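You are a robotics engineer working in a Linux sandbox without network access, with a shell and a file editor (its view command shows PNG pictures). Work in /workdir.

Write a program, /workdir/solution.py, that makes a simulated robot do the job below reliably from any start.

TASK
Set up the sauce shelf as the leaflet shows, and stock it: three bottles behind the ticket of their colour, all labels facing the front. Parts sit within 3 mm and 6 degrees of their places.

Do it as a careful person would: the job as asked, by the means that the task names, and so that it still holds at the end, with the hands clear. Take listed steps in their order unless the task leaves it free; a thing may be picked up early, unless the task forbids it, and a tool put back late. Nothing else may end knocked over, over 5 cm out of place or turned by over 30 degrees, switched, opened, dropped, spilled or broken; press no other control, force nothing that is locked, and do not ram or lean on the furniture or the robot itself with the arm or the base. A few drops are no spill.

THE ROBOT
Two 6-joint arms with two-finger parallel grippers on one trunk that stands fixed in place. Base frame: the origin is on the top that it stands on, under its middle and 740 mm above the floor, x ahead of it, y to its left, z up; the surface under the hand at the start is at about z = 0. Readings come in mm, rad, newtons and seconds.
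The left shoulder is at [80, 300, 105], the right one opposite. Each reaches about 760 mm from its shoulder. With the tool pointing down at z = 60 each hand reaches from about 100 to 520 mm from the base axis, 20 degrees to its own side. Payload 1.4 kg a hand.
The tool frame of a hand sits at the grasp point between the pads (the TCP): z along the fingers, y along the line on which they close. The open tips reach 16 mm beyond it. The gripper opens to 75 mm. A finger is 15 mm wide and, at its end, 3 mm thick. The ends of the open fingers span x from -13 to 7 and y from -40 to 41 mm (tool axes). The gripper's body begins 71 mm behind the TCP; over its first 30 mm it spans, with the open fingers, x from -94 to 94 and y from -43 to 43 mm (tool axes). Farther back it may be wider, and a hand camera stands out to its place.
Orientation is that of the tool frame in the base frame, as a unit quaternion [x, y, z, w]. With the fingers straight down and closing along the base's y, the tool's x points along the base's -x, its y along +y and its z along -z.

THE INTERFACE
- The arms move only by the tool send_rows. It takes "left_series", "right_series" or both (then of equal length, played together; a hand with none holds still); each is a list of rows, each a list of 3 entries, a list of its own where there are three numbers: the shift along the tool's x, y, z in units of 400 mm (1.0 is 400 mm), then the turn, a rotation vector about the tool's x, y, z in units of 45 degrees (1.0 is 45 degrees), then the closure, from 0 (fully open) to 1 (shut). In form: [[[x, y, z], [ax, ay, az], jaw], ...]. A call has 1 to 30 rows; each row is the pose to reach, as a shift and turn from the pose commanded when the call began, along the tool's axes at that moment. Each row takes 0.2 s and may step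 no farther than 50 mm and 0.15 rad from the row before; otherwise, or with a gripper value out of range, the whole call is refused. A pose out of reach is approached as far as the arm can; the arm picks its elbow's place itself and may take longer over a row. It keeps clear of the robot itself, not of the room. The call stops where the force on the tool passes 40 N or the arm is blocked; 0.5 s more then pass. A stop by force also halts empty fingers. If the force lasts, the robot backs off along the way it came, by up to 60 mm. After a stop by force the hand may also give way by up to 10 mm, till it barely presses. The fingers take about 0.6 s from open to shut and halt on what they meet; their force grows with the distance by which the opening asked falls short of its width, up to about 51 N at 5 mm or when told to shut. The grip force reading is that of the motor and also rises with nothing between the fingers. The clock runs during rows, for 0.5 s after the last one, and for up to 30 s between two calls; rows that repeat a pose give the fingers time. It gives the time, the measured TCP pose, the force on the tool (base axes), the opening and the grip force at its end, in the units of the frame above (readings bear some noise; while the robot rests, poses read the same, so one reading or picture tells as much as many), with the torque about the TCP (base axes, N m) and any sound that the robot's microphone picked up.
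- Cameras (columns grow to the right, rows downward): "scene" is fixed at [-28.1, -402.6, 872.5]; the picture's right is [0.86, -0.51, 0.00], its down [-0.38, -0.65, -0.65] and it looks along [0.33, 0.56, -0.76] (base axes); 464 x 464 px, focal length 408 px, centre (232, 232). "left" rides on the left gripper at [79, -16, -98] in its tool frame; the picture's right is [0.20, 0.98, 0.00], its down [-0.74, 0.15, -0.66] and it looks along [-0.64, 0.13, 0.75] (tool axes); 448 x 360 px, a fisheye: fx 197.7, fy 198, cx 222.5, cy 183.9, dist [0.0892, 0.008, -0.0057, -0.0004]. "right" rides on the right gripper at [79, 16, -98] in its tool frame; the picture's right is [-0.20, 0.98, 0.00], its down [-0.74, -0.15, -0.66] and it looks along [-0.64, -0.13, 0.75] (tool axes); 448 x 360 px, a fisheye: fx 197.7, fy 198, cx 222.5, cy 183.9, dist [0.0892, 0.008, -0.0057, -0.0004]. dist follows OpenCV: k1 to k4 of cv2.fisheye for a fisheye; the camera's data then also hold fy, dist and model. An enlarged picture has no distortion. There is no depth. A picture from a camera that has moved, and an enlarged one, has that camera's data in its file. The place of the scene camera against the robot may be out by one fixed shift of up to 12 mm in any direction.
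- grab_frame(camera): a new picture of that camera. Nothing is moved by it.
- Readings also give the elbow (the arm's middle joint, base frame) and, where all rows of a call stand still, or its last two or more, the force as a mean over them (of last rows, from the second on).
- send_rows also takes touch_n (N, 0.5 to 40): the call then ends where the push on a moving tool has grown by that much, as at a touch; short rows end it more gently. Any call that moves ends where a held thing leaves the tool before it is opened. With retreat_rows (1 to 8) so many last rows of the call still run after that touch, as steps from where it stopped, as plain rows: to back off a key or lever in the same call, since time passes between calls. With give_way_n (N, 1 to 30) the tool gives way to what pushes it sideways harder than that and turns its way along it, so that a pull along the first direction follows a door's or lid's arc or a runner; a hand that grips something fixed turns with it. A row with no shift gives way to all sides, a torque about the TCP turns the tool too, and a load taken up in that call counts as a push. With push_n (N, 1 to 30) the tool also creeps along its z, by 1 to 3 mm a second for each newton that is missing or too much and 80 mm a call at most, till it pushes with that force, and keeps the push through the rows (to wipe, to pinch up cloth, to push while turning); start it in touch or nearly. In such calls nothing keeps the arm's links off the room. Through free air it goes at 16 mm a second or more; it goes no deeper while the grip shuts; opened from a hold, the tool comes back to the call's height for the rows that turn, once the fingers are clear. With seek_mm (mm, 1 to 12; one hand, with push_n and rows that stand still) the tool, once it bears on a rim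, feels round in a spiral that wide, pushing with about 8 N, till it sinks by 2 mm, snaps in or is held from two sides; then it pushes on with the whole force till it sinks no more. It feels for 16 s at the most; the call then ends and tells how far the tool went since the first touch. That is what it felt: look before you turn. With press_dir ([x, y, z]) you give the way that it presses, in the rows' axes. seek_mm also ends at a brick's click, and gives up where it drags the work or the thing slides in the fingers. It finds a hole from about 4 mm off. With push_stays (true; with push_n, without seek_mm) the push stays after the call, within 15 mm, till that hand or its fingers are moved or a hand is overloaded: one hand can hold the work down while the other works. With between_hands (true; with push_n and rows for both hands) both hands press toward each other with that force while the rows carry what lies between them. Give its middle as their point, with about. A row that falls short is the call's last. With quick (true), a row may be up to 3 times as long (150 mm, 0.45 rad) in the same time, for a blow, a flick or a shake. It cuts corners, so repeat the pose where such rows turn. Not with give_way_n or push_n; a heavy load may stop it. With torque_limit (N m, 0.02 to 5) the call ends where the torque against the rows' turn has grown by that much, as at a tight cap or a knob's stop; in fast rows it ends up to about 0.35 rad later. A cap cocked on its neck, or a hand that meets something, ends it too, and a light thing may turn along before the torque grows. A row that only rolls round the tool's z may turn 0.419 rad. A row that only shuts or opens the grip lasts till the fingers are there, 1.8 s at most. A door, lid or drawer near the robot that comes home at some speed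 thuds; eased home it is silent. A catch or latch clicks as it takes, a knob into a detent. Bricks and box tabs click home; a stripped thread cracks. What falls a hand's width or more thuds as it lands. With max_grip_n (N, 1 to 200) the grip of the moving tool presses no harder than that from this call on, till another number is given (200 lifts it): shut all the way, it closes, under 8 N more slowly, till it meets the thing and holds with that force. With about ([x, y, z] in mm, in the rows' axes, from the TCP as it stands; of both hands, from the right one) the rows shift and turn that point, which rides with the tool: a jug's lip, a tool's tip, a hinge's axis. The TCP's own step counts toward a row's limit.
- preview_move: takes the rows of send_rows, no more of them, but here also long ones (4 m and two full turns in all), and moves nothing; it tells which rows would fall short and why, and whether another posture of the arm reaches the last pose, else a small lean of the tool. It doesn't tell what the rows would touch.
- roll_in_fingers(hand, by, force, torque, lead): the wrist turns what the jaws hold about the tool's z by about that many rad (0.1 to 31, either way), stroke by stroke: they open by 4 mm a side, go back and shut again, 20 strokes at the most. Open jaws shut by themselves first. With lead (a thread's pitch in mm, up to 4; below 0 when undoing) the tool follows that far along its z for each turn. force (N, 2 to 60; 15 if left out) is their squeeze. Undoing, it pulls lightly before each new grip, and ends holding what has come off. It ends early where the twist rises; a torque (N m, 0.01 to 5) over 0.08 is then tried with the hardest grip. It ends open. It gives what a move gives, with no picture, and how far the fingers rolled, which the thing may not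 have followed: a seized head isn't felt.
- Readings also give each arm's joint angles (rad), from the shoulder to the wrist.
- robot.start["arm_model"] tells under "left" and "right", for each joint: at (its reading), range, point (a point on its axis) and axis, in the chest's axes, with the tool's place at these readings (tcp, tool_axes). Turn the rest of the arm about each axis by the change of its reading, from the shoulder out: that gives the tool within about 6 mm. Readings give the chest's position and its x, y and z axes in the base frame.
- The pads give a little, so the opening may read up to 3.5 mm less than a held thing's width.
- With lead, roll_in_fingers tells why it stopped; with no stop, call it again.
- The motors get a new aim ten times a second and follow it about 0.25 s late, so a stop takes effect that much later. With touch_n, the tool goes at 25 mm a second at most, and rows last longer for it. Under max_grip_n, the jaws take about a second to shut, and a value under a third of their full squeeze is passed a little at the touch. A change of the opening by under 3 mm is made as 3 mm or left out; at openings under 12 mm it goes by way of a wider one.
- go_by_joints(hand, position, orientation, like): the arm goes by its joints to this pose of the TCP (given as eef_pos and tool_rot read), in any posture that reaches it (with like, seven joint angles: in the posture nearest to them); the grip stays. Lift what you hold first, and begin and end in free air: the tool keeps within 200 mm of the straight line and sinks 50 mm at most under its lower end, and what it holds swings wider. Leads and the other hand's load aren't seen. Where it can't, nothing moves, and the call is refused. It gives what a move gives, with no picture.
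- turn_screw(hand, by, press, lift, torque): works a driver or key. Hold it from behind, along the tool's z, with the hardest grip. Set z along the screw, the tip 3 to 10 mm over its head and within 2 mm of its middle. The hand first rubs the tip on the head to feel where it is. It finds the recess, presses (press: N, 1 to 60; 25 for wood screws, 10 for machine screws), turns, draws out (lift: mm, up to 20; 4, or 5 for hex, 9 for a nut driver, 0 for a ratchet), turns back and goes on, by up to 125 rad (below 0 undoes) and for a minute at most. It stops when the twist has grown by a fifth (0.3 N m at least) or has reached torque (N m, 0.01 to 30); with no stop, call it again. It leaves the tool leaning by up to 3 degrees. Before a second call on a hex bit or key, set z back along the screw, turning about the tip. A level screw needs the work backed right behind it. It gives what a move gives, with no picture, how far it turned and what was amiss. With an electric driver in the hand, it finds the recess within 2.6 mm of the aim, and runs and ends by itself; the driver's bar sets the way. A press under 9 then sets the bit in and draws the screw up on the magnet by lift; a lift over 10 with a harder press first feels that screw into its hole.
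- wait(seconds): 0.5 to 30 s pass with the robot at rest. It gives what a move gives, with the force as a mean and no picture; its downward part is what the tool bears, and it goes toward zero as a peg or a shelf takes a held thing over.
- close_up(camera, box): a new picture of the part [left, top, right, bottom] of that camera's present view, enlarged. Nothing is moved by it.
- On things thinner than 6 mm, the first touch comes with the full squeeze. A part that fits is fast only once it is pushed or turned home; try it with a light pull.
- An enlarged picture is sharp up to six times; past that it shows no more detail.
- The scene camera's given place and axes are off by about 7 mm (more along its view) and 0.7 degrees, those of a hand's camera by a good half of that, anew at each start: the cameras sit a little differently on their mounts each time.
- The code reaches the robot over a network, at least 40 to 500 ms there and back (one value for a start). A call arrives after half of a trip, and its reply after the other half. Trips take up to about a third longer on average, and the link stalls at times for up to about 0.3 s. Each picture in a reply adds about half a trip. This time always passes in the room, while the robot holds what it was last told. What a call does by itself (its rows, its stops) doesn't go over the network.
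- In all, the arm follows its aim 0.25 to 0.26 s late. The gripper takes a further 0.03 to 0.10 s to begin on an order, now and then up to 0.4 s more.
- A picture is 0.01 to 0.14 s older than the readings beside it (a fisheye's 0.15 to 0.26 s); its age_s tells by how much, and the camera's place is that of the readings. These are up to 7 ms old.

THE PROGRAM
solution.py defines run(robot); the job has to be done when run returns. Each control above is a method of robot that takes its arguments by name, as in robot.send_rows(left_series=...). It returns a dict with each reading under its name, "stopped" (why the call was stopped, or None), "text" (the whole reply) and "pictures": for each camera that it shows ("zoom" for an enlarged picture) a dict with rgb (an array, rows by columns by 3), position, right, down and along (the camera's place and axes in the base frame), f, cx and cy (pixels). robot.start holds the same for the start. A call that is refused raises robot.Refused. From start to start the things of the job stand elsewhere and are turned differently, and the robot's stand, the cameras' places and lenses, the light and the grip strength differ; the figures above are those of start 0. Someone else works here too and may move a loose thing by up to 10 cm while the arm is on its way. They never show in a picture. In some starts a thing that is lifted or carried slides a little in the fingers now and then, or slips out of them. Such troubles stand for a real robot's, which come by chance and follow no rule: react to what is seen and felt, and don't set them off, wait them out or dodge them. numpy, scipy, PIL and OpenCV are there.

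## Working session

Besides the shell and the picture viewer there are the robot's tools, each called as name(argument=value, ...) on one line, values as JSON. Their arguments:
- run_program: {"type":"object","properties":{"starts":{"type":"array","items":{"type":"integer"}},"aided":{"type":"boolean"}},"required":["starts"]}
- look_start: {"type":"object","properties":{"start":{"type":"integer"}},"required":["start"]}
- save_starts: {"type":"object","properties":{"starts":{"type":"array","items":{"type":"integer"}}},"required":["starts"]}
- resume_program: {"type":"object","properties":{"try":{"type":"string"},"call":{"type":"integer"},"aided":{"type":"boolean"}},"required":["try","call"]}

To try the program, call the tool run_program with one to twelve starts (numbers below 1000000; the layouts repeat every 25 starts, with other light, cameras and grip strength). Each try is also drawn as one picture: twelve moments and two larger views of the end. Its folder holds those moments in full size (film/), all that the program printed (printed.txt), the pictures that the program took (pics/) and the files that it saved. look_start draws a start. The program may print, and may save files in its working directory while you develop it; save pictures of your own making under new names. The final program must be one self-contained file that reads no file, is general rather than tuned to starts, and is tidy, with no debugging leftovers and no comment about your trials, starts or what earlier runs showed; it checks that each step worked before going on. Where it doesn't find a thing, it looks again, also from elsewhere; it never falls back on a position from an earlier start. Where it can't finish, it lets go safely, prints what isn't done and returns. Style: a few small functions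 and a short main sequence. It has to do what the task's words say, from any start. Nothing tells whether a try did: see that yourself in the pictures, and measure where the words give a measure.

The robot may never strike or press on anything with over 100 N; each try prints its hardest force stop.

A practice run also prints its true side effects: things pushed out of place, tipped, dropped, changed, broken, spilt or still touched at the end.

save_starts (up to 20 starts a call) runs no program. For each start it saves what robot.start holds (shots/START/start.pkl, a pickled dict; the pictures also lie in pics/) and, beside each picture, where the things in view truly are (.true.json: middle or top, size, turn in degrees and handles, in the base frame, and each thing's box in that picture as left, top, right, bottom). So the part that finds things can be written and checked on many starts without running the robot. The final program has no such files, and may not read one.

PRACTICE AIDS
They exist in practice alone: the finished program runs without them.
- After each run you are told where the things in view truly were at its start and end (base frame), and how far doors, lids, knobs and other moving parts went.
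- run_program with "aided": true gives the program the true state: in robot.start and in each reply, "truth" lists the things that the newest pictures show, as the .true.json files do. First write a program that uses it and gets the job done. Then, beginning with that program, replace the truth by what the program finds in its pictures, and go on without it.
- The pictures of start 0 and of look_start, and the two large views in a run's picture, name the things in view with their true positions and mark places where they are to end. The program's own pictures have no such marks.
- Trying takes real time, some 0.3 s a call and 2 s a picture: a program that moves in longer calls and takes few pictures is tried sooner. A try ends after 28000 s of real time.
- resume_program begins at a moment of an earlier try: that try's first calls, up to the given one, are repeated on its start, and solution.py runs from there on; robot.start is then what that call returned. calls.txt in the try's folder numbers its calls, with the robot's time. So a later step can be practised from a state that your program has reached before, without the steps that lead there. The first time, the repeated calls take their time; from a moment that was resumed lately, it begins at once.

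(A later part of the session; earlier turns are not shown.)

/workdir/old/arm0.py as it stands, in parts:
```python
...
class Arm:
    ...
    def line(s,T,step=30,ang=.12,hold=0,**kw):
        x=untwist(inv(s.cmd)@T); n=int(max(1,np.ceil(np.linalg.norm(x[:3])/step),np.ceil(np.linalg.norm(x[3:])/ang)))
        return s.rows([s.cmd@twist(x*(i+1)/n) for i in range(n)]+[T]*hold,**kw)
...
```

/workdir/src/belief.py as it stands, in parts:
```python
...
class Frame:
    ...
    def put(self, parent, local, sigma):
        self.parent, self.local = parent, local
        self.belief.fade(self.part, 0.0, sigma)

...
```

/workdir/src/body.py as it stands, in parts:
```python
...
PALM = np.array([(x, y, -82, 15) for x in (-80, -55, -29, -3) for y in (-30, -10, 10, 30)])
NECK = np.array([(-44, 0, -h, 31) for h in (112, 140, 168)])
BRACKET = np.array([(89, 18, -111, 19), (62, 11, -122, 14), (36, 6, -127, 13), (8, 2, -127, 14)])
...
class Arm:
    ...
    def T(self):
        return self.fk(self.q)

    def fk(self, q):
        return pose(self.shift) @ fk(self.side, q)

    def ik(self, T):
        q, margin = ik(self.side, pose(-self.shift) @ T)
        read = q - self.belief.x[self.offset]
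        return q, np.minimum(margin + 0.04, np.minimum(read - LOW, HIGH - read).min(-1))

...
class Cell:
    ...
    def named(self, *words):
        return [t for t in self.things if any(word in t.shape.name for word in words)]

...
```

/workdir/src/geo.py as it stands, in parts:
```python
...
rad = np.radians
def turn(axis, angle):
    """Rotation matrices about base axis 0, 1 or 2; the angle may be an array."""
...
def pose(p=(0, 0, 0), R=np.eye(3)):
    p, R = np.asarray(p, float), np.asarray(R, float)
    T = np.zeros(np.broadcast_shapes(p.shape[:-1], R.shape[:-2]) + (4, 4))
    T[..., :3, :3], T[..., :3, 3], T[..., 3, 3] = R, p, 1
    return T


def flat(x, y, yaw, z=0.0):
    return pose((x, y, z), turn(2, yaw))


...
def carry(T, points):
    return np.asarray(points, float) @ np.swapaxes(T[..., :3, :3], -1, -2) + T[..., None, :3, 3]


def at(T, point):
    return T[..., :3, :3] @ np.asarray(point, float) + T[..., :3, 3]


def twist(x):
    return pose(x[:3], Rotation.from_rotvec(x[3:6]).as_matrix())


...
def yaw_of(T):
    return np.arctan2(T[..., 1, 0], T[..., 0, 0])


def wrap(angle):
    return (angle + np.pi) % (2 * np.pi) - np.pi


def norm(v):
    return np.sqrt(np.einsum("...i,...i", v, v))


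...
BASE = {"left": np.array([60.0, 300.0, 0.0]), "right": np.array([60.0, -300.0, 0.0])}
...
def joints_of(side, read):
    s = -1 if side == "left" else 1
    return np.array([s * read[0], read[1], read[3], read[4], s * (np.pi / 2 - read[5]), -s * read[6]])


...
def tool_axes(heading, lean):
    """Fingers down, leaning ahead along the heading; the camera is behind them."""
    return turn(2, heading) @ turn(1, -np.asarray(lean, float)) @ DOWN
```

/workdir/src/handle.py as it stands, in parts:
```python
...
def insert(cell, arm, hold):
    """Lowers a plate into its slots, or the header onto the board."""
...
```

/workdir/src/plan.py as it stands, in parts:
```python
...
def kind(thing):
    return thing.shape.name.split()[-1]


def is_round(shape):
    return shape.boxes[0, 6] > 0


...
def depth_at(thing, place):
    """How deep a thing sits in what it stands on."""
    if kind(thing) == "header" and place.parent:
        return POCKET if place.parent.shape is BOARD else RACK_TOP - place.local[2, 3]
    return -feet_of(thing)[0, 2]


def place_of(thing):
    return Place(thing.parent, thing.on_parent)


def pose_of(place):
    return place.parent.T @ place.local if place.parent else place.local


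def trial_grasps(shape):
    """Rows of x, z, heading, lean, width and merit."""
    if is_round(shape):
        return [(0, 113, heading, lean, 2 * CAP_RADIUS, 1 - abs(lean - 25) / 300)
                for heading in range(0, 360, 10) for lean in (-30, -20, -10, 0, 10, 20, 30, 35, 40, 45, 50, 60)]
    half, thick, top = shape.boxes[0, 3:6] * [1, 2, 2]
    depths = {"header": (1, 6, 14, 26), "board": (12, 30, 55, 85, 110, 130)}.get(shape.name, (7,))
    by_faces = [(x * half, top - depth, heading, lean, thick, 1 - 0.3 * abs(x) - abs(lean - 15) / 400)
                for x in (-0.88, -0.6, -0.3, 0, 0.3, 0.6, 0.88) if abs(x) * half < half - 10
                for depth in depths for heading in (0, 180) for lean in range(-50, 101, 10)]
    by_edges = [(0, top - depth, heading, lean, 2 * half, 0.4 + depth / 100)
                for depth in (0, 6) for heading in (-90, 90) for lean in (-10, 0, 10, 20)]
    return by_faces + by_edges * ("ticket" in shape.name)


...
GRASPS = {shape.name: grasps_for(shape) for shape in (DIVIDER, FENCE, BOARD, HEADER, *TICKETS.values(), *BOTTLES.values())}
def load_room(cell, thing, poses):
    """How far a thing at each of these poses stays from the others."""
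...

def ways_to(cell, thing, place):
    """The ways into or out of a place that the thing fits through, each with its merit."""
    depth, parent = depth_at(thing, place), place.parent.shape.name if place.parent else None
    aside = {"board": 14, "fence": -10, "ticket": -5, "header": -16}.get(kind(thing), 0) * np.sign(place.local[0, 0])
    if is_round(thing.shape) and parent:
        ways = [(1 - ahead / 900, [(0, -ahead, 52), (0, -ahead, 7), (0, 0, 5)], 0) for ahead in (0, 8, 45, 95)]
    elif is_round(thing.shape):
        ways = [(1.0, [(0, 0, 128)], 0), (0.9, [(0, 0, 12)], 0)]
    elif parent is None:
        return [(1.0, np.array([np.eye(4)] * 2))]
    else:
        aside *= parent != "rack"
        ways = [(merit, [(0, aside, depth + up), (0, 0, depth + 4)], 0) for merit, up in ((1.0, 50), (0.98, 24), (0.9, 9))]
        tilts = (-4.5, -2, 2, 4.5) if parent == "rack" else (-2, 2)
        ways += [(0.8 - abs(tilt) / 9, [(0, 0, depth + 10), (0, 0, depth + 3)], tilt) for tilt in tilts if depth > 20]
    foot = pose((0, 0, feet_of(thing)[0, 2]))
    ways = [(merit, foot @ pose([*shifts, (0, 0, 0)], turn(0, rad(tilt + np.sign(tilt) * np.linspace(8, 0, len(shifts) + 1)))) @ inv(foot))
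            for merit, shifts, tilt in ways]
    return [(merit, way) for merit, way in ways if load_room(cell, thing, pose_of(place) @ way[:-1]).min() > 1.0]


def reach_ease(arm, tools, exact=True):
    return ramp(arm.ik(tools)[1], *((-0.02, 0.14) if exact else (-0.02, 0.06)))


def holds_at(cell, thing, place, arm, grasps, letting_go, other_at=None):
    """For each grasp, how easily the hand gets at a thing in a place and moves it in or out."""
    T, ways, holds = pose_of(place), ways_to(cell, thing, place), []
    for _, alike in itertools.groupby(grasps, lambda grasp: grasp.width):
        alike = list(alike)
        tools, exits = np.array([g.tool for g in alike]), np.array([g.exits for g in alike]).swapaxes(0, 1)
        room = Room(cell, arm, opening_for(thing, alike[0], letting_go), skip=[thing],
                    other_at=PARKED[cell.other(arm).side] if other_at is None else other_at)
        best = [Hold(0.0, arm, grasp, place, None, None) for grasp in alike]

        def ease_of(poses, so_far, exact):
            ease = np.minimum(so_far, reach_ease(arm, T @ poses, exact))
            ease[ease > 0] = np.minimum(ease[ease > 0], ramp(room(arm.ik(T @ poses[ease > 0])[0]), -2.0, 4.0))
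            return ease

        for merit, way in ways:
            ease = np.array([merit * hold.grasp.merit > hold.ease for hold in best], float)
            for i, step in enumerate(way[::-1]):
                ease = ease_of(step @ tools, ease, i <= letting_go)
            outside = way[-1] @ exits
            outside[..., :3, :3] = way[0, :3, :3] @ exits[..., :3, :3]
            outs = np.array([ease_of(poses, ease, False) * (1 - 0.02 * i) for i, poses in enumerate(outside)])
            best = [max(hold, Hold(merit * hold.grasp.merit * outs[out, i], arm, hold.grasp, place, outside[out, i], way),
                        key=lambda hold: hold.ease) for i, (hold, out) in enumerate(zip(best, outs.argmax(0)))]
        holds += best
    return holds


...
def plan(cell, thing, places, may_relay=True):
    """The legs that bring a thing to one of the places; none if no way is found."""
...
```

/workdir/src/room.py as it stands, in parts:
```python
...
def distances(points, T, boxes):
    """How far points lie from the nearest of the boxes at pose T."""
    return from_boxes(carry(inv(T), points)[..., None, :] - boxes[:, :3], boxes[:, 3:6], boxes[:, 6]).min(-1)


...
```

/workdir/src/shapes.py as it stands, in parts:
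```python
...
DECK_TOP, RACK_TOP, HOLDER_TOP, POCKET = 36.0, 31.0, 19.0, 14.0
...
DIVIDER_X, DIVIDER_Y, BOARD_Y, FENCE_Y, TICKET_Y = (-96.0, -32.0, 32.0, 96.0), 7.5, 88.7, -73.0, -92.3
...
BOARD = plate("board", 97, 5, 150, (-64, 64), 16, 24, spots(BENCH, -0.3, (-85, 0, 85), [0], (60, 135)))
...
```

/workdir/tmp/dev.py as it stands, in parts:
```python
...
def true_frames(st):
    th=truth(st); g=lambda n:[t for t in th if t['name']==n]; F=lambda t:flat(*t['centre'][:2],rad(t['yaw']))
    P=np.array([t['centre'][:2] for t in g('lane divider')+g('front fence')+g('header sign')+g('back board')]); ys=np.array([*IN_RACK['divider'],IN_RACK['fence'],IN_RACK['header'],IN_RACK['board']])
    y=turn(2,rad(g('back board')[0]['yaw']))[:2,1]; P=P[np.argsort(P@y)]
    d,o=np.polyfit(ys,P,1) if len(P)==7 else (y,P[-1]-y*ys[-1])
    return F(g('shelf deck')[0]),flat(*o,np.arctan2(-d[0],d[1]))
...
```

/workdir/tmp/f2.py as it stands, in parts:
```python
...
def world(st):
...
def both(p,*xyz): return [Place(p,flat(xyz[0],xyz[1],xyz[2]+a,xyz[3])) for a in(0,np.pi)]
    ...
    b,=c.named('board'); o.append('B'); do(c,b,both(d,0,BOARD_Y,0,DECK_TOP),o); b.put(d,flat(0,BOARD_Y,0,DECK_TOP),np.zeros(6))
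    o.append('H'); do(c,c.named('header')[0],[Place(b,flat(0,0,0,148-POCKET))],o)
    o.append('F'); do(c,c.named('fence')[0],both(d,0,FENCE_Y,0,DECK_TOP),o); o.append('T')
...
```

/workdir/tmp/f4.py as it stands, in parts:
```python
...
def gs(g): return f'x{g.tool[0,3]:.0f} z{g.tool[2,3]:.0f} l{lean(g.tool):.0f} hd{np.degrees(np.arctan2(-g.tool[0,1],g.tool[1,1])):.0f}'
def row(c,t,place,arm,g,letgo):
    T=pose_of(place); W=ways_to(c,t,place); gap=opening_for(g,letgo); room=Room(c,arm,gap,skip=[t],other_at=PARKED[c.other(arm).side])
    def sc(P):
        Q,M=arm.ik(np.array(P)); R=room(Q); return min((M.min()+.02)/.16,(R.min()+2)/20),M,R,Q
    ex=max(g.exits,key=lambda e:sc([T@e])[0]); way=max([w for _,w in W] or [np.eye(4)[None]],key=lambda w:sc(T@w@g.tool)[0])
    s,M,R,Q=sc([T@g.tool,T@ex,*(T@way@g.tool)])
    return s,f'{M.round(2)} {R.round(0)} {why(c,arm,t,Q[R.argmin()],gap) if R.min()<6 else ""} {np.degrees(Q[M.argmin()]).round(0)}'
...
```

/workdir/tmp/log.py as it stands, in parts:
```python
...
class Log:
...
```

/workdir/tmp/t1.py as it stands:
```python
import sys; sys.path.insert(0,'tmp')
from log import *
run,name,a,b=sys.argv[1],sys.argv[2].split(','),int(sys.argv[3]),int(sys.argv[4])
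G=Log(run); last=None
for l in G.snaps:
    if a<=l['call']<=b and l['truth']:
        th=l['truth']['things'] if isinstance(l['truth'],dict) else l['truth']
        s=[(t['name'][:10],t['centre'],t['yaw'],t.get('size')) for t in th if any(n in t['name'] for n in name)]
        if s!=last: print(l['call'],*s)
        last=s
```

```bash
cd /workdir/tmp && cat > f9.py <<'E'
from f4 import *
rows=[(x,z,h,l) for x in (-92,-85,-70,-50,-25,0,25,50,70,85,92) for z in (25,40,55,70,85,100,115,130,142) for h in (0,180) for l in range(-70,105,5)]
P=np.array(rows,float); G=pose(np.c_[P[:,0],0*P[:,0],P[:,1]],tool_axes(rad(P[:,2]),rad(P[:,3])))
hand=np.vstack([PALM,NECK,BRACKET*[1,0,1,1]])
ok=np.array([(distances(carry(g,hand[:,:3]),np.eye(4),BOARD.boxes)-hand[:,3]).min()>3 and distances(at(g,(0,0,8))[None],np.eye(4),BOARD.boxes)[0]<1 for g in G]); G,P=G[ok],P[ok]
def best(rack,tilt=0):
    B=rack@pose((0,109.5,31-24),turn(0,rad(tilt)))@pose((0,0,24))
    m=ik('left',np.array([B@G,B@pose((0,0,26))@G]))[1].min(0); return m.max(),P[m.argmax()]
for st in range(25):
    d,r=true_frames(st); b=at(r,(0,109.5,0))-BASE['left']; m,p=best(r)
    s=f'{st:2} dist {norm(b):.0f} off {np.degrees(wrap(np.arctan2(b[1],b[0])-yaw_of(r)-np.pi/2)):5.1f} m {m:5.2f} {p.astype(int)} tilt2 {best(r,1.8)[0]:.2f}'
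    if m<0.2: s+=' turn '+' '.join(f'{best(r@flat(0,0,rad(a)))[0]:.2f}' for a in (-20,-10,10,20))+' pull '+f'{best(r@pose((0,-30,0)))[0]:.2f}'+' side '+' '.join(f'{best(r@pose((a,0,0)))[0]:.2f}' for a in (-40,40))
    print(s)
E
python f9.py
```

```text
 0 dist 423 off -52.2 m  0.75 [-92  55   0  50] tilt2 0.77
 1 dist 419 off -35.3 m  0.58 [-92  40   0  55] tilt2 0.59
 2 dist 336 off -50.9 m  0.73 [-25 130   0  55] tilt2 0.75
 3 dist 387 off -46.2 m  0.72 [-92  55   0  50] tilt2 0.74
 4 dist 394 off -48.4 m  0.74 [-92  55   0  50] tilt2 0.76
 5 dist 327 off -32.3 m  0.58 [-50  40 180 -55] tilt2 0.61
 6 dist 415 off -47.1 m  0.72 [-92  55   0  50] tilt2 0.74
 7 dist 478 off -23.0 m  0.39 [-50  40 180 -60] tilt2 0.41
 8 dist 406 off -35.8 m  0.58 [-92  40   0  55] tilt2 0.59
 9 dist 334 off -40.1 m  0.63 [  0 130   0  55] tilt2 0.67
10 dist 396 off -24.6 m  0.47 [-50  40 180 -50] tilt2 0.51
11 dist 278 off -47.6 m  0.65 [  0 130   0  55] tilt2 0.68
12 dist 434 off -28.0 m  0.52 [-50  40 180 -55] tilt2 0.55
13 dist 378 off -45.6 m  0.71 [-92  55   0  50] tilt2 0.72
14 dist 461 off -50.7 m  0.72 [-92  40   0  55] tilt2 0.74
15 dist 382 off -25.2 m  0.47 [-50  40 180 -50] tilt2 0.51
16 dist 333 off -49.9 m  0.73 [-25 130   0  55] tilt2 0.75
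17 dist 437 off -54.7 m  0.77 [-85  55   0  55] tilt2 0.79
18 dist 430 off -18.5 m  0.28 [-50  40 180 -50] tilt2 0.32
19 dist 381 off -28.8 m  0.58 [-50  40 180 -55] tilt2 0.59
20 dist 439 off -31.8 m  0.58 [-92  25 180 -55] tilt2 0.58
21 dist 401 off -35.3 m  0.58 [-92  25 180 -55] tilt2 0.59
22 dist 455 off  -4.7 m -0.15 [-85  40 180 -20] tilt2 -0.05 turn 0.02 -0.24 0.07 0.31 pull 0.01 side -0.28 -0.03
23 dist 420 off -26.9 m  0.55 [-50  40 180 -55] tilt2 0.58
24 dist 443 off -39.0 m  0.61 [-85  55   0  55] tilt2 0.62
```

```bash
cd /workdir && python - <<'E'
s=open('src/plan.py').read()
old=s[s.index("def ways_to("):s.index("def reach_ease(")]
new='''def ways_to(cell, thing, place):
    """The ways into or out of a place that the thing fits through, each with its merit."""
    depth, parent = depth_at(thing, place), place.parent.shape.name if place.parent else None
    aside = {"board": 14, "fence": -10, "ticket": -5, "header": -16}.get(kind(thing), 0) * np.sign(place.local[0, 0])
    if is_round(thing.shape) and parent:
        ways = [(1 - ahead / 900, [(0, -ahead, 52), (0, -ahead, 7), (0, 0, 5)]) for ahead in (0, 8, 45, 95)]
    elif is_round(thing.shape):
        ways = [(1.0, [(0, 0, 128)]), (0.9, [(0, 0, 12)])]
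    elif parent is None:
        return [(1.0, np.array([np.eye(4)] * 2))]
    else:
        ways = [(merit, [(0, aside * (parent != "rack"), depth + up), (0, 0, depth + 4)]) for merit, up in ((1.0, 50), (0.98, 24), (0.9, 9))]
    ways = [(merit, pose([*shifts, (0, 0, 0)])) for merit, shifts in ways]
    return [(merit, way) for merit, way in ways if load_room(cell, thing, pose_of(place) @ way[:-1]).min() > 1.0]


'''
s=s.replace(old,new)
s=s.replace("""            outside = way[-1] @ exits
            outside[..., :3, :3] = way[0, :3, :3] @ exits[..., :3, :3]
            outs = np.array([ease_of(poses, ease, False) * (1 - 0.02 * i) for i, poses in enumerate(outside)])
""","""            outs = np.array([ease_of(poses, ease, False) * (1 - 0.02 * i) for i, poses in enumerate(exits)])
""").replace("place, outside[out, i], way)","place, exits[out, i], way)")
s=s.replace("for lean in range(-50, 101, 10)]","for lean in range(-60, 101, 10)]").replace('"board": (12, 30, 55, 85, 110, 130)','"board": (10, 30, 55, 85, 110, 125)')
open('src/plan.py','w').write(s)
s=open('tmp/f2.py').read()
s=s.replace("148-POCKET","150-POCKET").replace("    wy=at(","    for t in c.named('divider','fence','board'): t.local[2,3]=RACK_TOP\n    wy=at(")
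open('tmp/f2.py','w').write(s)
E
sed -i 's/148-POCKET/150-POCKET/; s/opening_for(g,letgo)/opening_for(t,g,letgo)/' tmp/f4.py; cd tmp; (python f2.py p 0 1 2 3 4 5 6 7 8 9 10 11 12 > o1.txt &  python f2.py p 13 14 15 16 17 18 19 20 21 22 23 24 > o2.txt; wait); cat o1.txt o2.txt
```

```text
0 [288. 204. -94.] B .89Ll60x0z140>Rl60x29z140.80 H .89Ll60x0>Rl60x31.80 F .99Ll20x0.99 T y.96Ll-0x0.70 b.96Ll-0x0.70 g.99Ll10x0.66 8s
1 [286. 188. -80.] B .94Ll40x0z120.90 H .89Ll60x0.61 F .99Ll20x0.99 T y.96Ll-0x0.70 b.94Ll-0x0.70 g.91Ll10x0.66 3s
2 [375. 187. -88.] B .62Ll-30x-85z65.38 H .94Ll40x0>Rl70x61.68 F .99Ll20x0.99 T y.99Ll10x0.66 b.96Ll30x0.55 g.58Rl10x0>Ll10x0.66 6s
3 [ 376.  270. -175.] B .96Ll30x0z120.96 H .96Ll30x0>Rl70x61.60 F .99Ll20x0.99 T b.46Ll-10E.46 g.33Ll-10E.46 y.99Rl10x0>Ll-10E.41 14s
4 [356. 200. -80.] B .91Ll50x0z120.88 H .96Ll30x0>Rl80x61.66 F .99Ll20x0.99 T g.96Ll-0x0.70 y.96Ll-0x0.70 b.99Ll10x0.66 4s
5 [382. 191.  75.] B .70Ll10x58z95.50 H .92Ll-10x0>Rl90x-61.63 F .99Ll10x0.80 T b.99Ll20x0.58 y.96Ll-0x0.56 g.99Rl20x0>Ll-0x0.51 10s
6 [ 308.  208. -173.] B .96Ll30x0z120.96 H .89Ll60x0>Rl60x31.78 F .99Ll20x0.99 T y.46Ll10E.46 b.46Ll-0E.42 g.45Ll10E.42 12s
7 [354. 380. -90.] B NONE H .96Ll30x0>Rl90x90.44 F .99Ll20x0.99 T b.96Ll-0x0.59 y.46Ll-0E>Ll-0x0.70 g.46Rl-0E>Ll-10x0.53 4s
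8 [ 361.  196. -100.] B .89Ll60x0z140>Rl60x29z140.78 H .94Ll40x0>Rl70x61.68 F .99Ll20x0.99 T b.96Ll-0x0.70 g.96Ll-0x0.70 y.94Ll-0x0.70 8s
9 [295.  98. -93.] B .94Ll40x0z120.90 H .91Ll50x0.88 F .99Ll20x0.99 T b.96Rl-0x0.70 y.99Rl10x0.66 g.46Rl10E>Ll40x0.53 4s
10 [ 332.  192. -102.] B .86Ll60x0z140>Rl60x29z140.80 H .96Ll30x0>Rl70x61.68 F .99Ll20x0.99 T y.96Ll-0x0.70 b.99Ll10x0.66 g.99Ll20x0.59 8s
11 [256.  90. -89.] B .96Ll30x0z120.94 H .94Ll40x0.90 F .99Ll20x0.99 T y.96Ll-0x0.70 b.96Rl-0x0.70 g.91Rl-20x0>Rl10x0.64 6s
12 [358. 175. -86.] B .89Ll60x0z140.63 H .89Ll60x0>Rl70x31.75 F .99Ll20x0.99 T y.96Ll-0x0.70 b.99Ll10x0.66 g.94Ll40x0.53 5s
13 [343. 199. -82.] B .89Ll60x0z140.68 H .96Ll30x0>Rl70x61.68 F .99Ll20x0.99 T y.96Ll-0x0.70 b.96Ll-0x0.70 g.94Ll-0x0.70 3s
14 [372. 284.  -4.] B .94Ll30x0z120.96 H .96Ll30x0.95 F .99Ll20x0.99 T b.96Ll-0x0.68 y.93Ll-0x0.70 g.87Ll30x-7.32 5s
15 [346. 179.  93.] B .90Ll40x0z120.92 H .36Ll30x-90.62 F .99Ll20x0.99 T y.96Ll-0x0.70 b.99Ll10x0.66 g.99Rl20x0>Ll-0x0.67 8s
16 [247. 144. -95.] B .94Ll40x0z120.90 H .80Ll60x-31>Rl60x0.89 F .99Ll20x0.99 T y.96Ll-0x0.70 b.96Rl-0x0.68 g.99Ll20x0.59 7s
17 [324. 193.  20.] B .96Ll30x0z120.96 H .96Ll30x0.94 F .99Ll20x0.99 T y.96Ll-0x0.70 b.99Ll10x0.64 g.97Ll10x0.66 5s
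18 [378. 196. -85.] B NONE H .96Ll30x0>Rl80x61.66 F .99Ll20x0.99 T b.96Ll-0x0.70 g.96Ll-0x0.70 y.96Ll-0x0.70 3s
19 [390. 188. -90.] B .87Ll60x0z140>Rl60x85z95.61 H .96Ll30x0>Rl70x61.68 F .99Ll20x0.99 T y.96Ll-0x0.70 b.94Ll-0x0.70 g.99Ll20x0.59 5s
20 [302. 196. -83.] B .91Ll50x0z120.88 H .80Ll60x-31>Rl70x0.85 F .99Ll20x0.99 T y.96Ll-0x0.70 b.99Ll10x0.66 g.96Ll30x0.55 6s
21 [322. 178. -93.] B .62Ll-30x-85z65.52 H .91Ll50x0>Rl60x61.71 F .99Ll20x0.99 T b.96Ll-0x0.70 y.96Ll-0x0.70 g.96Ll-0x0.70 9s
22 [272. 295.  97.] B NONE H .96Ll20x0>Rl80x-61.66 F .99Ll20x0.99 T b.96Ll-0x0.70 g.99Ll20x0.59 y.94Ll-10x0.53 6s
23 [339. 199. -10.] B .89Ll50x0z120.91 H .96Ll30x0.96 F .99Ll20x0.99 T y.96Ll-0x0.70 b.99Ll20x0.59 g.87Rl-0x-7.59 4s
24 [316. 196. -81.] B .91Ll50x0z120.88 H .96Ll30x0>Rl70x61.68 F .99Ll20x0.99 T b.94Ll-0x0.70 y.99Ll10x0.66 g.97Ll10x0.66 6s
```

```bash
cd /workdir/tmp && cat > f10.py <<'E'
from f4 import *
for st in map(int,sys.argv[1:]):
    c=world(st); d=c.deck
    for t,x in zip(c.named('divider'),DIVIDER_X): t.put(d,flat(x,DIVIDER_Y,np.pi/2,DECK_TOP),np.zeros(6))
    b,=c.named('board'); G=GRASPS['board']; pl=both(d,0,BOARD_Y,0,DECK_TOP); L,R=c.arms.values()
    H=holds_at(c,b,place_of(b),L,G,False); print(st,'leaflet',xyy(c.bounds['leaflet'][0]),'picks',[(gs(h.grasp),round(h.ease,2)) for h in sorted(H,key=lambda h:-h.ease)[:8] if h.ease])
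    for a in (L,R):
        P=[h for p in pl for h in holds_at(c,b,p,a,G,True)]; print('  puts',a.side,[(gs(h.grasp),round(h.ease,2)) for h in sorted(P,key=lambda h:-h.ease)[:8] if h.ease])
    r=[]
    for g in G:
        if L.ik(b.T@g.tool)[1]<0.02: continue
        A=row(c,b,place_of(b),L,g,False); B=max(row(c,b,p,L,g,True) for p in pl); r.append((min(A[0],B[0]),gs(g),A[1],B[1]))
    for x in sorted(r,reverse=True)[:5]: print('      ',*x[1:],sep=' ; ')
E
python f10.py 7 18
```

```text
7 leaflet [543.2 414.8 -90. ] picks [('x-85 z40 l-30 hd180', np.float64(0.6)), ('x-85 z40 l-40 hd180', np.float64(0.6)), ('x-85 z40 l-50 hd180', np.float64(0.57)), ('x-85 z65 l-40 hd180', np.float64(0.56)), ('x-85 z65 l-50 hd180', np.float64(0.54)), ('x-85 z65 l-30 hd180', np.float64(0.54)), ('x-85 z40 l-60 hd180', np.float64(0.51)), ('x-58 z65 l-50 hd180', np.float64(0.46))]
  puts left []
  puts right []
       ; x-85 z95 l-20 hd180 ; [ 0.09 -0.   -0.08 -0.05  0.09] [25. 25. 25. 25. 25.]  [ 96.  43.  43.  95. -20.  89.] ; [ 0.11  0.01 -0.06 -0.01  0.11] [23. 24. 25. 25. 23.]  [-15.  33.  59.  94.  19. -74.]
       ; x-85 z95 l-30 hd180 ; [ 0.13  0.01 -0.03 -0.    0.13] [25. 25. 25. 25. 25.]  [ 99.  42.  48.  92. -30.  85.] ; [ 0.07 -0.05 -0.1  -0.04  0.07] [ 8. 18. 25. 25.  8.]  [-18.  35.  59.  96.  28. -69.]
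       ; x-85 z65 l-30 hd180 ; [0.25 0.14 0.11 0.14 0.25] [25. 25. 25. 25. 25.]  [ 99.  41.  58.  84. -30.  85.] ; [ 0.19  0.07 -0.03  0.08  0.19] [-16.  -2.  25.   6. -16.] (-16, 'finger/yellow bottle') [-18.  35.  64.  92.  28. -69.]
       ; x-85 z65 l-40 hd180 ; [0.26 0.12 0.13 0.15 0.26] [25. 25. 25. 25. 25.]  [106.  46.  60.  83. -39.  75.] ; [ 0.13 -0.02 -0.08  0.02  0.13] [-17. -14.  10. -10. -17.] (-17, 'palm/yellow bottle') [-21.  38.  63.  95.  37. -64.]
       ; x-85 z95 l-40 hd180 ; [ 0.15 -0.    0.01  0.03  0.15] [25. 25. 25. 25. 25.]  [106.  46.  53.  90. -39.  75.] ; [ 0.02 -0.13 -0.14 -0.09  0.02] [-8. 11. 25. 20. -8.] (-8, 'finger/yellow bottle') [-21.  39.  59.  99.  37. -64.]
18 leaflet [546.8 139.1 -90. ] picks []
  puts left [('x-85 z65 l-30 hd180', np.float64(0.39)), ('x85 z65 l-30 hd-0', np.float64(0.39)), ('x-85 z65 l-40 hd180', np.float64(0.32)), ('x85 z65 l-40 hd-0', np.float64(0.32))]
  puts right []
       ; x0 z140 l60 hd-0 ; [ 0.12 -0.07 -0.04 -0.01  0.12] [14. 14. 14. 14. 14.]  [ 62.  33.  51.  91. -60. -85.] ; [ 0.11 -0.08 -0.09 -0.02  0.11] [25. 25. 25. 25. 25.]  [  3.  35.  49.  92. -60. -86.]
       ; x-29 z140 l-50 hd180 ; [ 0.07 -0.1  -0.13 -0.04  0.07] [-16. -16. -16. -16. -16.] (-16, 'motor/side wall') [ 71.  35.  57.  95. -50.  80.] ; [ 0.06 -0.1  -0.11 -0.05  0.06] [25. 25. 25. 25. 25.]  [ 12.  36.  58.  93. -50.  80.]
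       ; x0 z120 l50 hd-0 ; [ 0.17 -0.14  0.02  0.04  0.17] [25. 25. 25. 25. 25.]  [ 59.  36.  42.  95. -50. -81.] ; [ 0.17 -0.13 -0.04  0.04  0.17] [25. 25. 25. 25. 25.]  [ -0.  33.  46.  95. -50. -82.]
       ; x-29 z140 l-40 hd180 ; [ 0.05 -0.13 -0.1  -0.07  0.05] [-9. -9. -9. -9. -9.] (-9, 'motor/side wall') [ 69.  35.  54.  95. -40.  85.] ; [ 0.04 -0.14 -0.14 -0.08  0.04] [25. 25. 25. 25. 25.]  [ 10.  36.  52.  95. -40.  84.]
       ; x-29 z95 l20 hd-0 ; [ 0.07 -0.12 -0.1  -0.07  0.07] [25. -2. 25. 25. 25.] (-2, 'motor/side wall') [ 67.  34.  53.  94. -20. -92.] ; [ 0.08 -0.11 -0.15 -0.06  0.08] [25. 25. 25. 25. 25.]  [ -7.  39.  41.  96. -19. -77.]
```

```bash
cd /workdir && for s in 0 3; do echo == $s; sed -n '/PLAN header/,$p' runs/019_start$s/say.txt | grep -v END | cut -c1-200 | awk '!s[$0]++' | head -42; done; python tmp/t1.py 019_start0 header 250 330 | cut -c1-80 | head -24
```

```text
== 0
[283 463s c39] PLAN header [('left', np.float64(0.89), array([ 0.,  0., 49.]), 60, 3), ('left', np.float64(0.89), array([ 0.,  0., 49.]), 60, 2), ('right', np.float64(0.73), array([61.,  0., 36.]), 50
[285 473s c39]    locate rack ok 155 0.79 [-2.5  1.4 -1.7] [ 0.2 -0.   0.1]
[286 473s c39]    locate header ok 21 1.0 [ 0.4 -0.   1.6] [ 0.2  0.1 -0.1]
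[294 490s c39]    locate header ok 43 0.91 [ 1.5 -0.8 -1.3] [-0.6 -0.7 -0.1]
[297 498s c39]    locate header ok 56 1.0 [-3.  -2.  -0.2] [-0.1  0.1  1. ]
[309 520s c40]    locate board ok 53 0.75 [-0.4  3.1  1.6] [-0.   0.6 -0.2]
[310 520s c40]    locate header ok 29 0.91 [0.4 0.4 2.5] [ 0.2 -0.   0. ]
[314 525s c40]    locate board ok 52 0.88 [ 0.5 -0.1  2.9] [-0.   0.  -0.2]
[314 525s c40]    locate header ok 30 0.96 [-0.4 -0.1  0.2] [0.1 0.2 0.1]
[314 525s c40] line up [[-0.2, -0.7, 29.1], [-0.2, 1.2, 27.4]]
[317 528s c40]    locate board ok 45 0.89 [-0.1 -1.3 -0. ] [-0.1 -0.1  0. ]
[317 528s c40]    locate header ok 30 0.96 [-0.1 -0.1  0.2] [0.  0.1 0. ]
[317 528s c40] line up [[-1.7, 0.6, 27.4], [-1.8, 2.0, 25.9]]
[320 531s c40]    locate board ok 46 0.92 [-0.6 -0.8  0.5] [0.1 0.  0.1]
[320 531s c40]    locate header ok 30 0.96 [-0.1 -0.   0.2] [0.  0.2 0. ]
[320 531s c40] line up [[1.1, 2.7, 25.4], [1.1, 1.8, 25.7]]
[323 533s c40]    locate board ok 56 0.94 [ 0.2  0.2 -1.2] [ 0.1 -0.1 -0. ]
[323 533s c40]    locate header ok 30 0.96 [-0.1 -0.   0.2] [0.  0.1 0. ]
[323 533s c40] line up [[0.2, 2.4, 35.5], [0.2, 1.4, 33.6]]
[324 536s c40] sunk [[-0.9, -0.1, 26.4], [-0.9, 0.1, 26.2]] [ 0.3  0.2  0.6  0.5 -0.3  0. ]
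[325 538s c40] sunk [[-3.5, 0.3, 20.6], [-3.5, 0.9, 20.2]] [ 0.1 -0.5  1.   0.9 -0.4  0.1]
[326 540s c40] sunk [[-2.6, -0.5, 14.8], [-2.6, 0.0, 15.1]] [-0.  -1.   0.9  1.3 -0.4  0.1]
[328 542s c40]    locate board ok 36 0.94 [0.1 2.3 0.9] [ 0.2  0.1 -0.1]
[328 542s c40]    locate header ok 30 0.96 [0.  0.  0.3] [-0.   0.1  0. ]
[328 542s c40] sunk [[-3.1, 0.4, 17.5], [-3.1, 1.0, 11.9]] [ 0.1 -0.4  2.3  1.5 -0.5  0.1]
[330 545s c40]    locate board ok 69 0.88 [0.1 0.7 0.4] [ 0.1 -0.  -0.1]
[330 545s c40]    locate header ok 30 0.95 [-0.3  0.  -0.1] [ 0.1 -0.   0. ]
[334 550s c40]    locate board ok 45 0.94 [0.1 0.4 0.3] [0.1 0.  0. ]
[334 550s c40]    locate header ok 30 0.96 [-0.1 -0.  -0.1] [ 0. -0.  0.]
[334 550s c40] line up [[-2.1, -0.2, 26.4], [-2.1, 0.2, 26.1]]
[337 553s c40]    locate board ok 49 0.87 [0.3 0.1 1.3] [-0.   0.1 -0.1]
[337 553s c40]    locate header ok 31 0.96 [-0.  -0.   0.1] [-0.  0.  0.]
[337 553s c40] line up [[-0.0, -0.1, 28.1], [-0.0, 0.2, 27.7]]
[338 555s c40] sunk [[1.4, -1.1, 23.8], [1.4, -0.9, 24.7]] [-0.3 -0.5 -0.1  0.3 -0.3  0.2]
[339 556s c40] sunk [[0.5, 1.4, 25.1], [0.5, 1.2, 24.8]] [-0.1 -0.6  0.4 -0.  -0.2  0.1]
[340 558s c40] sunk [[-1.5, 3.3, 24.6], [-1.5, 3.1, 22.2]] [-0.  -0.6  0.7  0.5 -0.2  0. ]
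[342 564s c40] sunk [[0.1, -0.7, 24.3], [0.1, -0.2, 22.7]] [ 0.  -0.   0.2  1.  -0.4 -0.1]
[344 566s c40]    locate board ok 64 0.89 [ 0.2 -0.  -0.7] [ 0.1 -0.1  0. ]
[344 566s c40]    locate header ok 31 0.96 [-0.2 -0.   0.1] [-0.   0.1  0. ]
[348 570s c40]    locate board ok 45 0.89 [-0.7 -0.5  0.7] [0.1 0.1 0.1]
[348 570s c41]    locate header ok 31 0.96 [ 0.1 -0.  -0. ] [ 0. -0.  0.]
[348 570s c41] line up [[0.4, 0.4, 27.0], [0.4, 0.5, 27.0]]
== 3
[335 568s c37] PLAN header [('left', np.float64(0.8), array([-31.,   0.,  49.]), 60, 3), ('left', np.float64(0.8), array([-31.,   0.,  49.]), 60, 2), ('right', np.float64(0.77), array([31.,  0., 44.])
[338 578s c38]    locate rack ok 164 0.79 [-0.6  2.3 -1.7] [ 0.7  0.2 -0.1]
[339 578s c38]    locate header ok 18 1.0 [0.2 0.4 1.2] [0.1 0.  0.1]
[350 598s c38]    locate header ok 33 0.61 [-2.5  0.4 -2.9] [ 0.4  5.7 -0.1]
[353 606s c38]    locate header ok 18 0.86 [-3.8 -0.6 -2.9] [-0.1  0.6  0.5]
[366 632s c38]    locate board NO 42 0.49 [0. 0. 0.] [0. 0. 0.]
[366 632s c38] parent not found
[367 632s c38]    locate header ok 32 0.69 [-1.2 -0.3  1.7] [ 0.  -0.1  0.3]
[371 638s c38]    locate board ok 55 0.85 [-4.6  1.1  4.4] [ 0.7 -0.3  1. ]
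[371 638s c38]    locate header ok 23 0.95 [-0.4  0.   0.7] [-0.   0.4  0. ]
[371 638s c38] line up [[-5.3, -0.9, 25.8], [-5.3, -4.2, 24.9]]
[374 642s c38]    locate board ok 50 0.88 [1.6 1.1 2.3] [ 1.  -0.  -0.6]
[374 642s c38]    locate header ok 24 0.86 [-0.2  0.   0.1] [-0.  0. -0.]
[374 642s c38] line up [[0.6, -0.1, 23.4], [0.6, 0.8, 22.7]]
[377 645s c39]    locate board ok 60 0.77 [-3.8 -0.8 -1.9] [-0.5  0.5  0.5]
[377 645s c39]    locate header ok 31 0.89 [-0.2 -0.   0.3] [-0.   0.1  0. ]
[377 645s c39] line up [[-1.0, 0.4, 35.2], [-1.0, -0.4, 33.7]]
[380 648s c39]    locate board ok 58 0.81 [-1.1 -0.7 -0. ] [-0.2  0.1  0.1]
[380 648s c39]    locate header ok 30 0.96 [-0.1  0.   0. ] [-0.  0. -0.]
[380 648s c39] line up [[-0.4, 0.5, 33.5], [-0.4, 0.5, 33.3]]
[381 650s c39] sunk [[0.5, -0.4, 27.0], [0.5, -0.1, 27.3]] [ 0.1  0.8  0.  -0.1 -0.2  0.3]
[382 651s c39] sunk [[-0.6, -0.8, 27.4], [-0.6, -1.1, 26.5]] [ 0.2  0.7  0.7 -0.1 -0.1  0.4]
[383 653s c39] sunk [[-3.8, -1.5, 23.5], [-3.9, -4.1, 19.0]] [0.2 0.4 0.6 1.8 1.1 0.3]
[385 659s c39] sunk [[-2.9, 3.4, 24.6], [-2.9, 1.3, 22.2]] [0.3 0.6 0.4 2.3 1.8 0. ]
[387 661s c39]    locate board ok 61 0.79 [-3.8  0.4 -1.5] [-0.3  0.3  0.4]
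[387 661s c39]    locate header ok 31 0.93 [-0.8 -0.1  0.7] [-0.1  0.5 -0. ]
[391 666s c39]    locate board ok 58 0.81 [-0.9 -0.1 -2.5] [-0.3  0.1  0. ]
[391 666s c39]    locate header ok 30 0.85 [-0.2  0.   0.2] [0.  0.1 0. ]
[391 666s c39] line up [[-0.6, 2.0, 33.8], [-0.6, 0.8, 32.7]]
[394 668s c39]    locate board ok 58 0.75 [-0.   0.5 -0.6] [-0.2 -0.1  0. ]
[394 668s c39]    locate header ok 31 0.93 [-0.1  0.   0.1] [ 0.   0.1 -0. ]
[394 668s c39] line up [[-0.9, -0.9, 33.2], [-0.9, -0.7, 31.5]]
[397 672s c39]    locate board ok 57 0.63 [-1.1  1.8  3.7] [ 0.3 -0.2  0.3]
[397 672s c39]    locate header ok 31 0.96 [-0.  0.  0.] [-0.  0. -0.]
[397 672s c39] line up [[-2.3, -3.3, 27.7], [-2.3, -4.3, 25.2]]
[400 674s c39]    locate board ok 56 0.77 [-0.5 -0.1  1.1] [-0.1 -0.1  0.1]
[400 674s c39]    locate header ok 31 0.93 [-0.   0.   0.1] [ 0.  0. -0.]
[400 674s c39] line up [[-2.9, -1.8, 27.7], [-2.9, -3.5, 25.2]]
[401 676s c39] sunk [[-3.5, -0.3, 28.1], [-3.6, -2.4, 25.8]] [ 0.1 -0.6  1.7  2.4  2.6 -0.2]
[402 678s c39] sunk [[-0.3, 3.1, 28.0], [-0.3, 1.5, 26.3]] [ 0.1 -0.3  1.8  1.7  2.6  0. ]
[403 680s c39] sunk [[-0.1, 2.5, 27.5], [-0.1, 1.1, 25.2]] [0.1 0.1 2.1 1.4 2.6 0.2]
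[405 686s c39] sunk [[0.2, 2.6, 26.1], [0.2, 1.7, 24.8]] [0.1 0.5 2.2 1.1 2.4 0.3]
253 ('header sig', [364.0, 557.0, 30.0], 7.0, [204.0, 12.0, 50.0])
294 ('header sig', [235.0, 122.0, 242.0], -75.0, [204.0, 12.0, 50.0])
297 ('header sig', [235.0, 121.0, 243.0], -74.0, [204.0, 12.0, 50.0])
309 ('header sig', [350.0, 198.0, 241.0], -92.0, [204.0, 12.0, 50.0])
314 ('header sig', [376.0, 194.0, 216.0], -93.0, [204.0, 12.0, 50.0])
317 ('header sig', [377.0, 195.0, 214.0], -93.0, [204.0, 12.0, 50.0])
320 ('header sig', [378.0, 192.0, 212.0], -94.0, [204.0, 12.0, 50.0])
323 ('header sig', [377.0, 193.0, 220.0], -94.0, [204.0, 12.0, 50.0])
328 ('header sig', [376.0, 196.0, 200.0], -94.0, [204.0, 12.0, 50.0])
330 ('header sig', [375.0, 195.0, 227.0], -94.0, [204.0, 12.0, 50.0])
```

```bash
cd /workdir && cat tmp/fric.py | head -30; python - <<'E'
import sys; sys.path.insert(0,'tmp')
from log import *
G=Log('019_start4'); l=G.calls[262+1]; print(l['args']); print(l['reply']['text'][:1500])
E
```

```text
import sys,glob; sys.path[:0]=['old','src']
from exp0 import *
import pickle
from scipy.optimize import least_squares
np.set_printoptions(precision=1,suppress=True,linewidth=200)
E,ids=deck_edges(); CAM=CAMS['left']
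W=np.full((4*300,6*230,3),255,np.uint8)
for ri,run in enumerate(sorted(glob.glob('runs/010_start*'))):
    A=pickle.load(open(run+'/log.pkl','rb')); d=A[0]['deck']; D=flat(*d['centre'][:2],rad(d['yaw'])); L=[]
    for l in A:
        if l['tag']!='pic': continue
        pic=Picture(l['pic']); f=fit(pic,inv(pic.T)@coarse(pic,D),E,(7,5,3,2,2))
        if f and f[1]['inl']>.6*f[1]['n']: l['C']=f[0]; l['qg']=ik('left',pic.given@inv(CAM))[0]; L.append(l)
    K=[l for l in L if l['name']=='cal']; Q=np.array([l['qg'] for l in K])
    def res(x):
        D2=flat(x[0],x[1],0)@D@flat(0,0,rad(x[2])); C=CAM@twist(np.r_[x[3:6],rad(x[6:9])]); r=[]
        for l,t in zip(K,fk('left',Q+rad(x[9:15]))@C):
            e=untwist(inv(l['C'])@inv(t)@D2); r.append(np.r_[e[:3],np.degrees(e[3:])*3])
        return np.r_[np.ravel(r),x[:3]/.5*.3,x[3:6]/4*.3,x[6:9]/.4*.3,x[9:]/3*.3]
    s=least_squares(res,np.zeros(15)); x=s.x; print(run,len(K),'cam',x[3:9],'off',x[9:],'rms',s.fun[:-15].std().round(2))
    D2=flat(x[0],x[1],0)@D@flat(0,0,rad(x[2])); C=CAM@twist(np.r_[x[3:6],rad(x[6:9])])
    K=[l for l in L if l['name']=='loop']
    qv=np.array([ik('left',D2@inv(l['C'])@inv(C))[0]-rad(x[9:]) for l in K]); qc=np.array([ik('left',l['cmd'])[0] for l in K]); qr=np.array([l['q'] for l in K]); qg=np.array([l['qg'] for l in K]); qe=np.array([ik('left',l['read'])[0] for l in K])
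    print('   std vs visual: joints',(qr-qv).std(0)*1e3,'given cam',(qg-qv).std(0)*1e3,'eef',(qe-qv).std(0)*1e3)
    for j in range(6):
        for q,col in((qc,(200,200,200)),(qr,(255,0,0)),(qg,(0,160,0)),(qv,(0,0,255))):
            pts=np.c_[j*230+80+(qc[:,j]-qc[0,j])*3600,ri*300+200-(q[:,j]-qc[0,j])*4500]
            cv2.polylines(W,[np.int32(pts*8)],False,col,1,cv2.LINE_AA,3)
cv2.imwrite('tmp/a.png',W[...,::-1])
{'left_series': [[[-0.0017099494205229959, 0.0008008450229395692, -0.004594388699535159], [0.007658208401664435, -0.002380596068602384, -0.006775040231120004], 1.0], [[0.0012196466517296757, 0.0023965514778774375, -0.007579781726083042], [0.024554467679355946, -0.003585261526632123, -0.034159348164130285], 1.0], [[0.009127392529681515, 0.003873390065193121, -0.005430595210985061], [0.0420227238681647, -0.0016325915895725092, -0.07110991143805849], 1.0], [[0.012780207424615532, 0.0044938718107225386, -0.004449884374622357], [0.0501089034553941, -0.0007660893038976411, -0.08825810776467613], 1.0], [[0.012780207424615532, 0.0044938718107225386, -0.004449884374622357], [0.0501089034553941, -0.0007660893038976411, -0.08825810776467613], 1.0]]}
clock: 415.5
left_eef_pos: [433.1, 215.9, 246.0]
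left_tool_rot: [0.586, 0.636, -0.267, 0.425]
left_wrist_force: [-3.9, -2.1, -3.5]
left_ft_torque: [0.02, -0.07, 0.04]
left_finger_gap: 11.2
left_grasp_force: 55.1
left_joint angles: [-0.098, 0.201, 0.0, 1.314, 1.34, 0.543, -1.426]
left_elbow: [132.1, 307.1, 364.0]
right_eef_pos: [186.4, -497.5, 279.6]
right_tool_rot: [0.459, 0.845, -0.133, 0.237]
right_wrist_force: [-0.1, -1.4, -0.4]
right_ft_torque: [-0.03, -0.01, 0.02]
right_finger_gap: 74.9
right_grasp_force: 0.0
right_joint angles: [-0.997, -0.295, 0.0, 1.471, 1.415, 1.576, -0.003]
right_elbow: [28.9, -252.0, 357.9]
left joints allow a turn about the tool's z of: [0.524, -3.665]
chest position: [0.1, -0.0, 105.1]
chest axes: [[1.0, 0.0, 0.0], [0.0, 1.0, 0.0], [0.0, 0.0, 1.0]]
```

```bash
cd /workdir && cat > tmp/g1.py <<'E'
import sys; sys.path.insert(0,'/workdir/tmp')
from log import *
def moves(run):
    G=Log(run); out={'left':[],'right':[]}; cmd={s:None for s in out}; read={s:joints_of(s,G.start[s+'_joint angles']) for s in out}
    for k,l in sorted(G.calls.items()):
        r,a=l['reply'],l['args']
        if l['name']=='go_by_joints': s=a['hand']; cmd[s]=ik(s,pose(a['position'],Rotation.from_quat(a['orientation']).as_matrix()))[0]; read[s]=joints_of(s,r[s+'_joint angles'])
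        if l['name']=='send_rows':
            s=[x for x in out if x+'_series' in a][0]; T=fk(s,cmd[s])
            Q=ik(s,np.array([T@twist(np.r_[np.array(x[0])*400,np.array(x[1])*rad(45)]) for x in a[s+'_series']]))[0]
            new=joints_of(s,r[s+'_joint angles'])
            out[s].append(dict(call=k,c0=cmd[s],Q=Q,r0=read[s],r1=new,gap=r[s+'_finger_gap'],grip=r[s+'_grasp_force'],F=r[s+'_wrist_force'],stop=r['stopped'])); cmd[s]=Q[-1]; read[s]=new
    return out
if __name__=='__main__':
    W=np.full((5*230,6*260,3),255,np.uint8)
    for ri,(run,side) in enumerate((('019_start4','left'),('019_start0','left'),('019_start0','right'),('019_start3','left'),('019_start3','right'))):
        for m in moves(run)[side]:
            d=m['Q'][-1]-m['c0']
            if abs(d).max()>0.12 or m['call']<100: continue
            for j in range(6):
                x=np.clip(m['r1'][j]-m['r0'][j],-.03,.03); y=m['Q'][-1][j]-m['r1'][j]
                cv2.circle(W,(int(j*260+130+x*4000+np.random.randn()),int(ri*230+115-y*3600)),2,(255,0,0) if m['grip']>10 else (0,0,255),-1)
        for j in range(6):
            for y in(-.02,-.01,0,.01,.02): cv2.line(W,(j*260+5,int(ri*230+115-y*3600)),(j*260+255,int(ri*230+115-y*3600)),(0,0,0) if y==0 else (200,200,200),1)
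    cv2.imwrite('/workdir/tmp/a.png',W[...,::-1])
E
python tmp/g1.py
```

```text
(no output)
```

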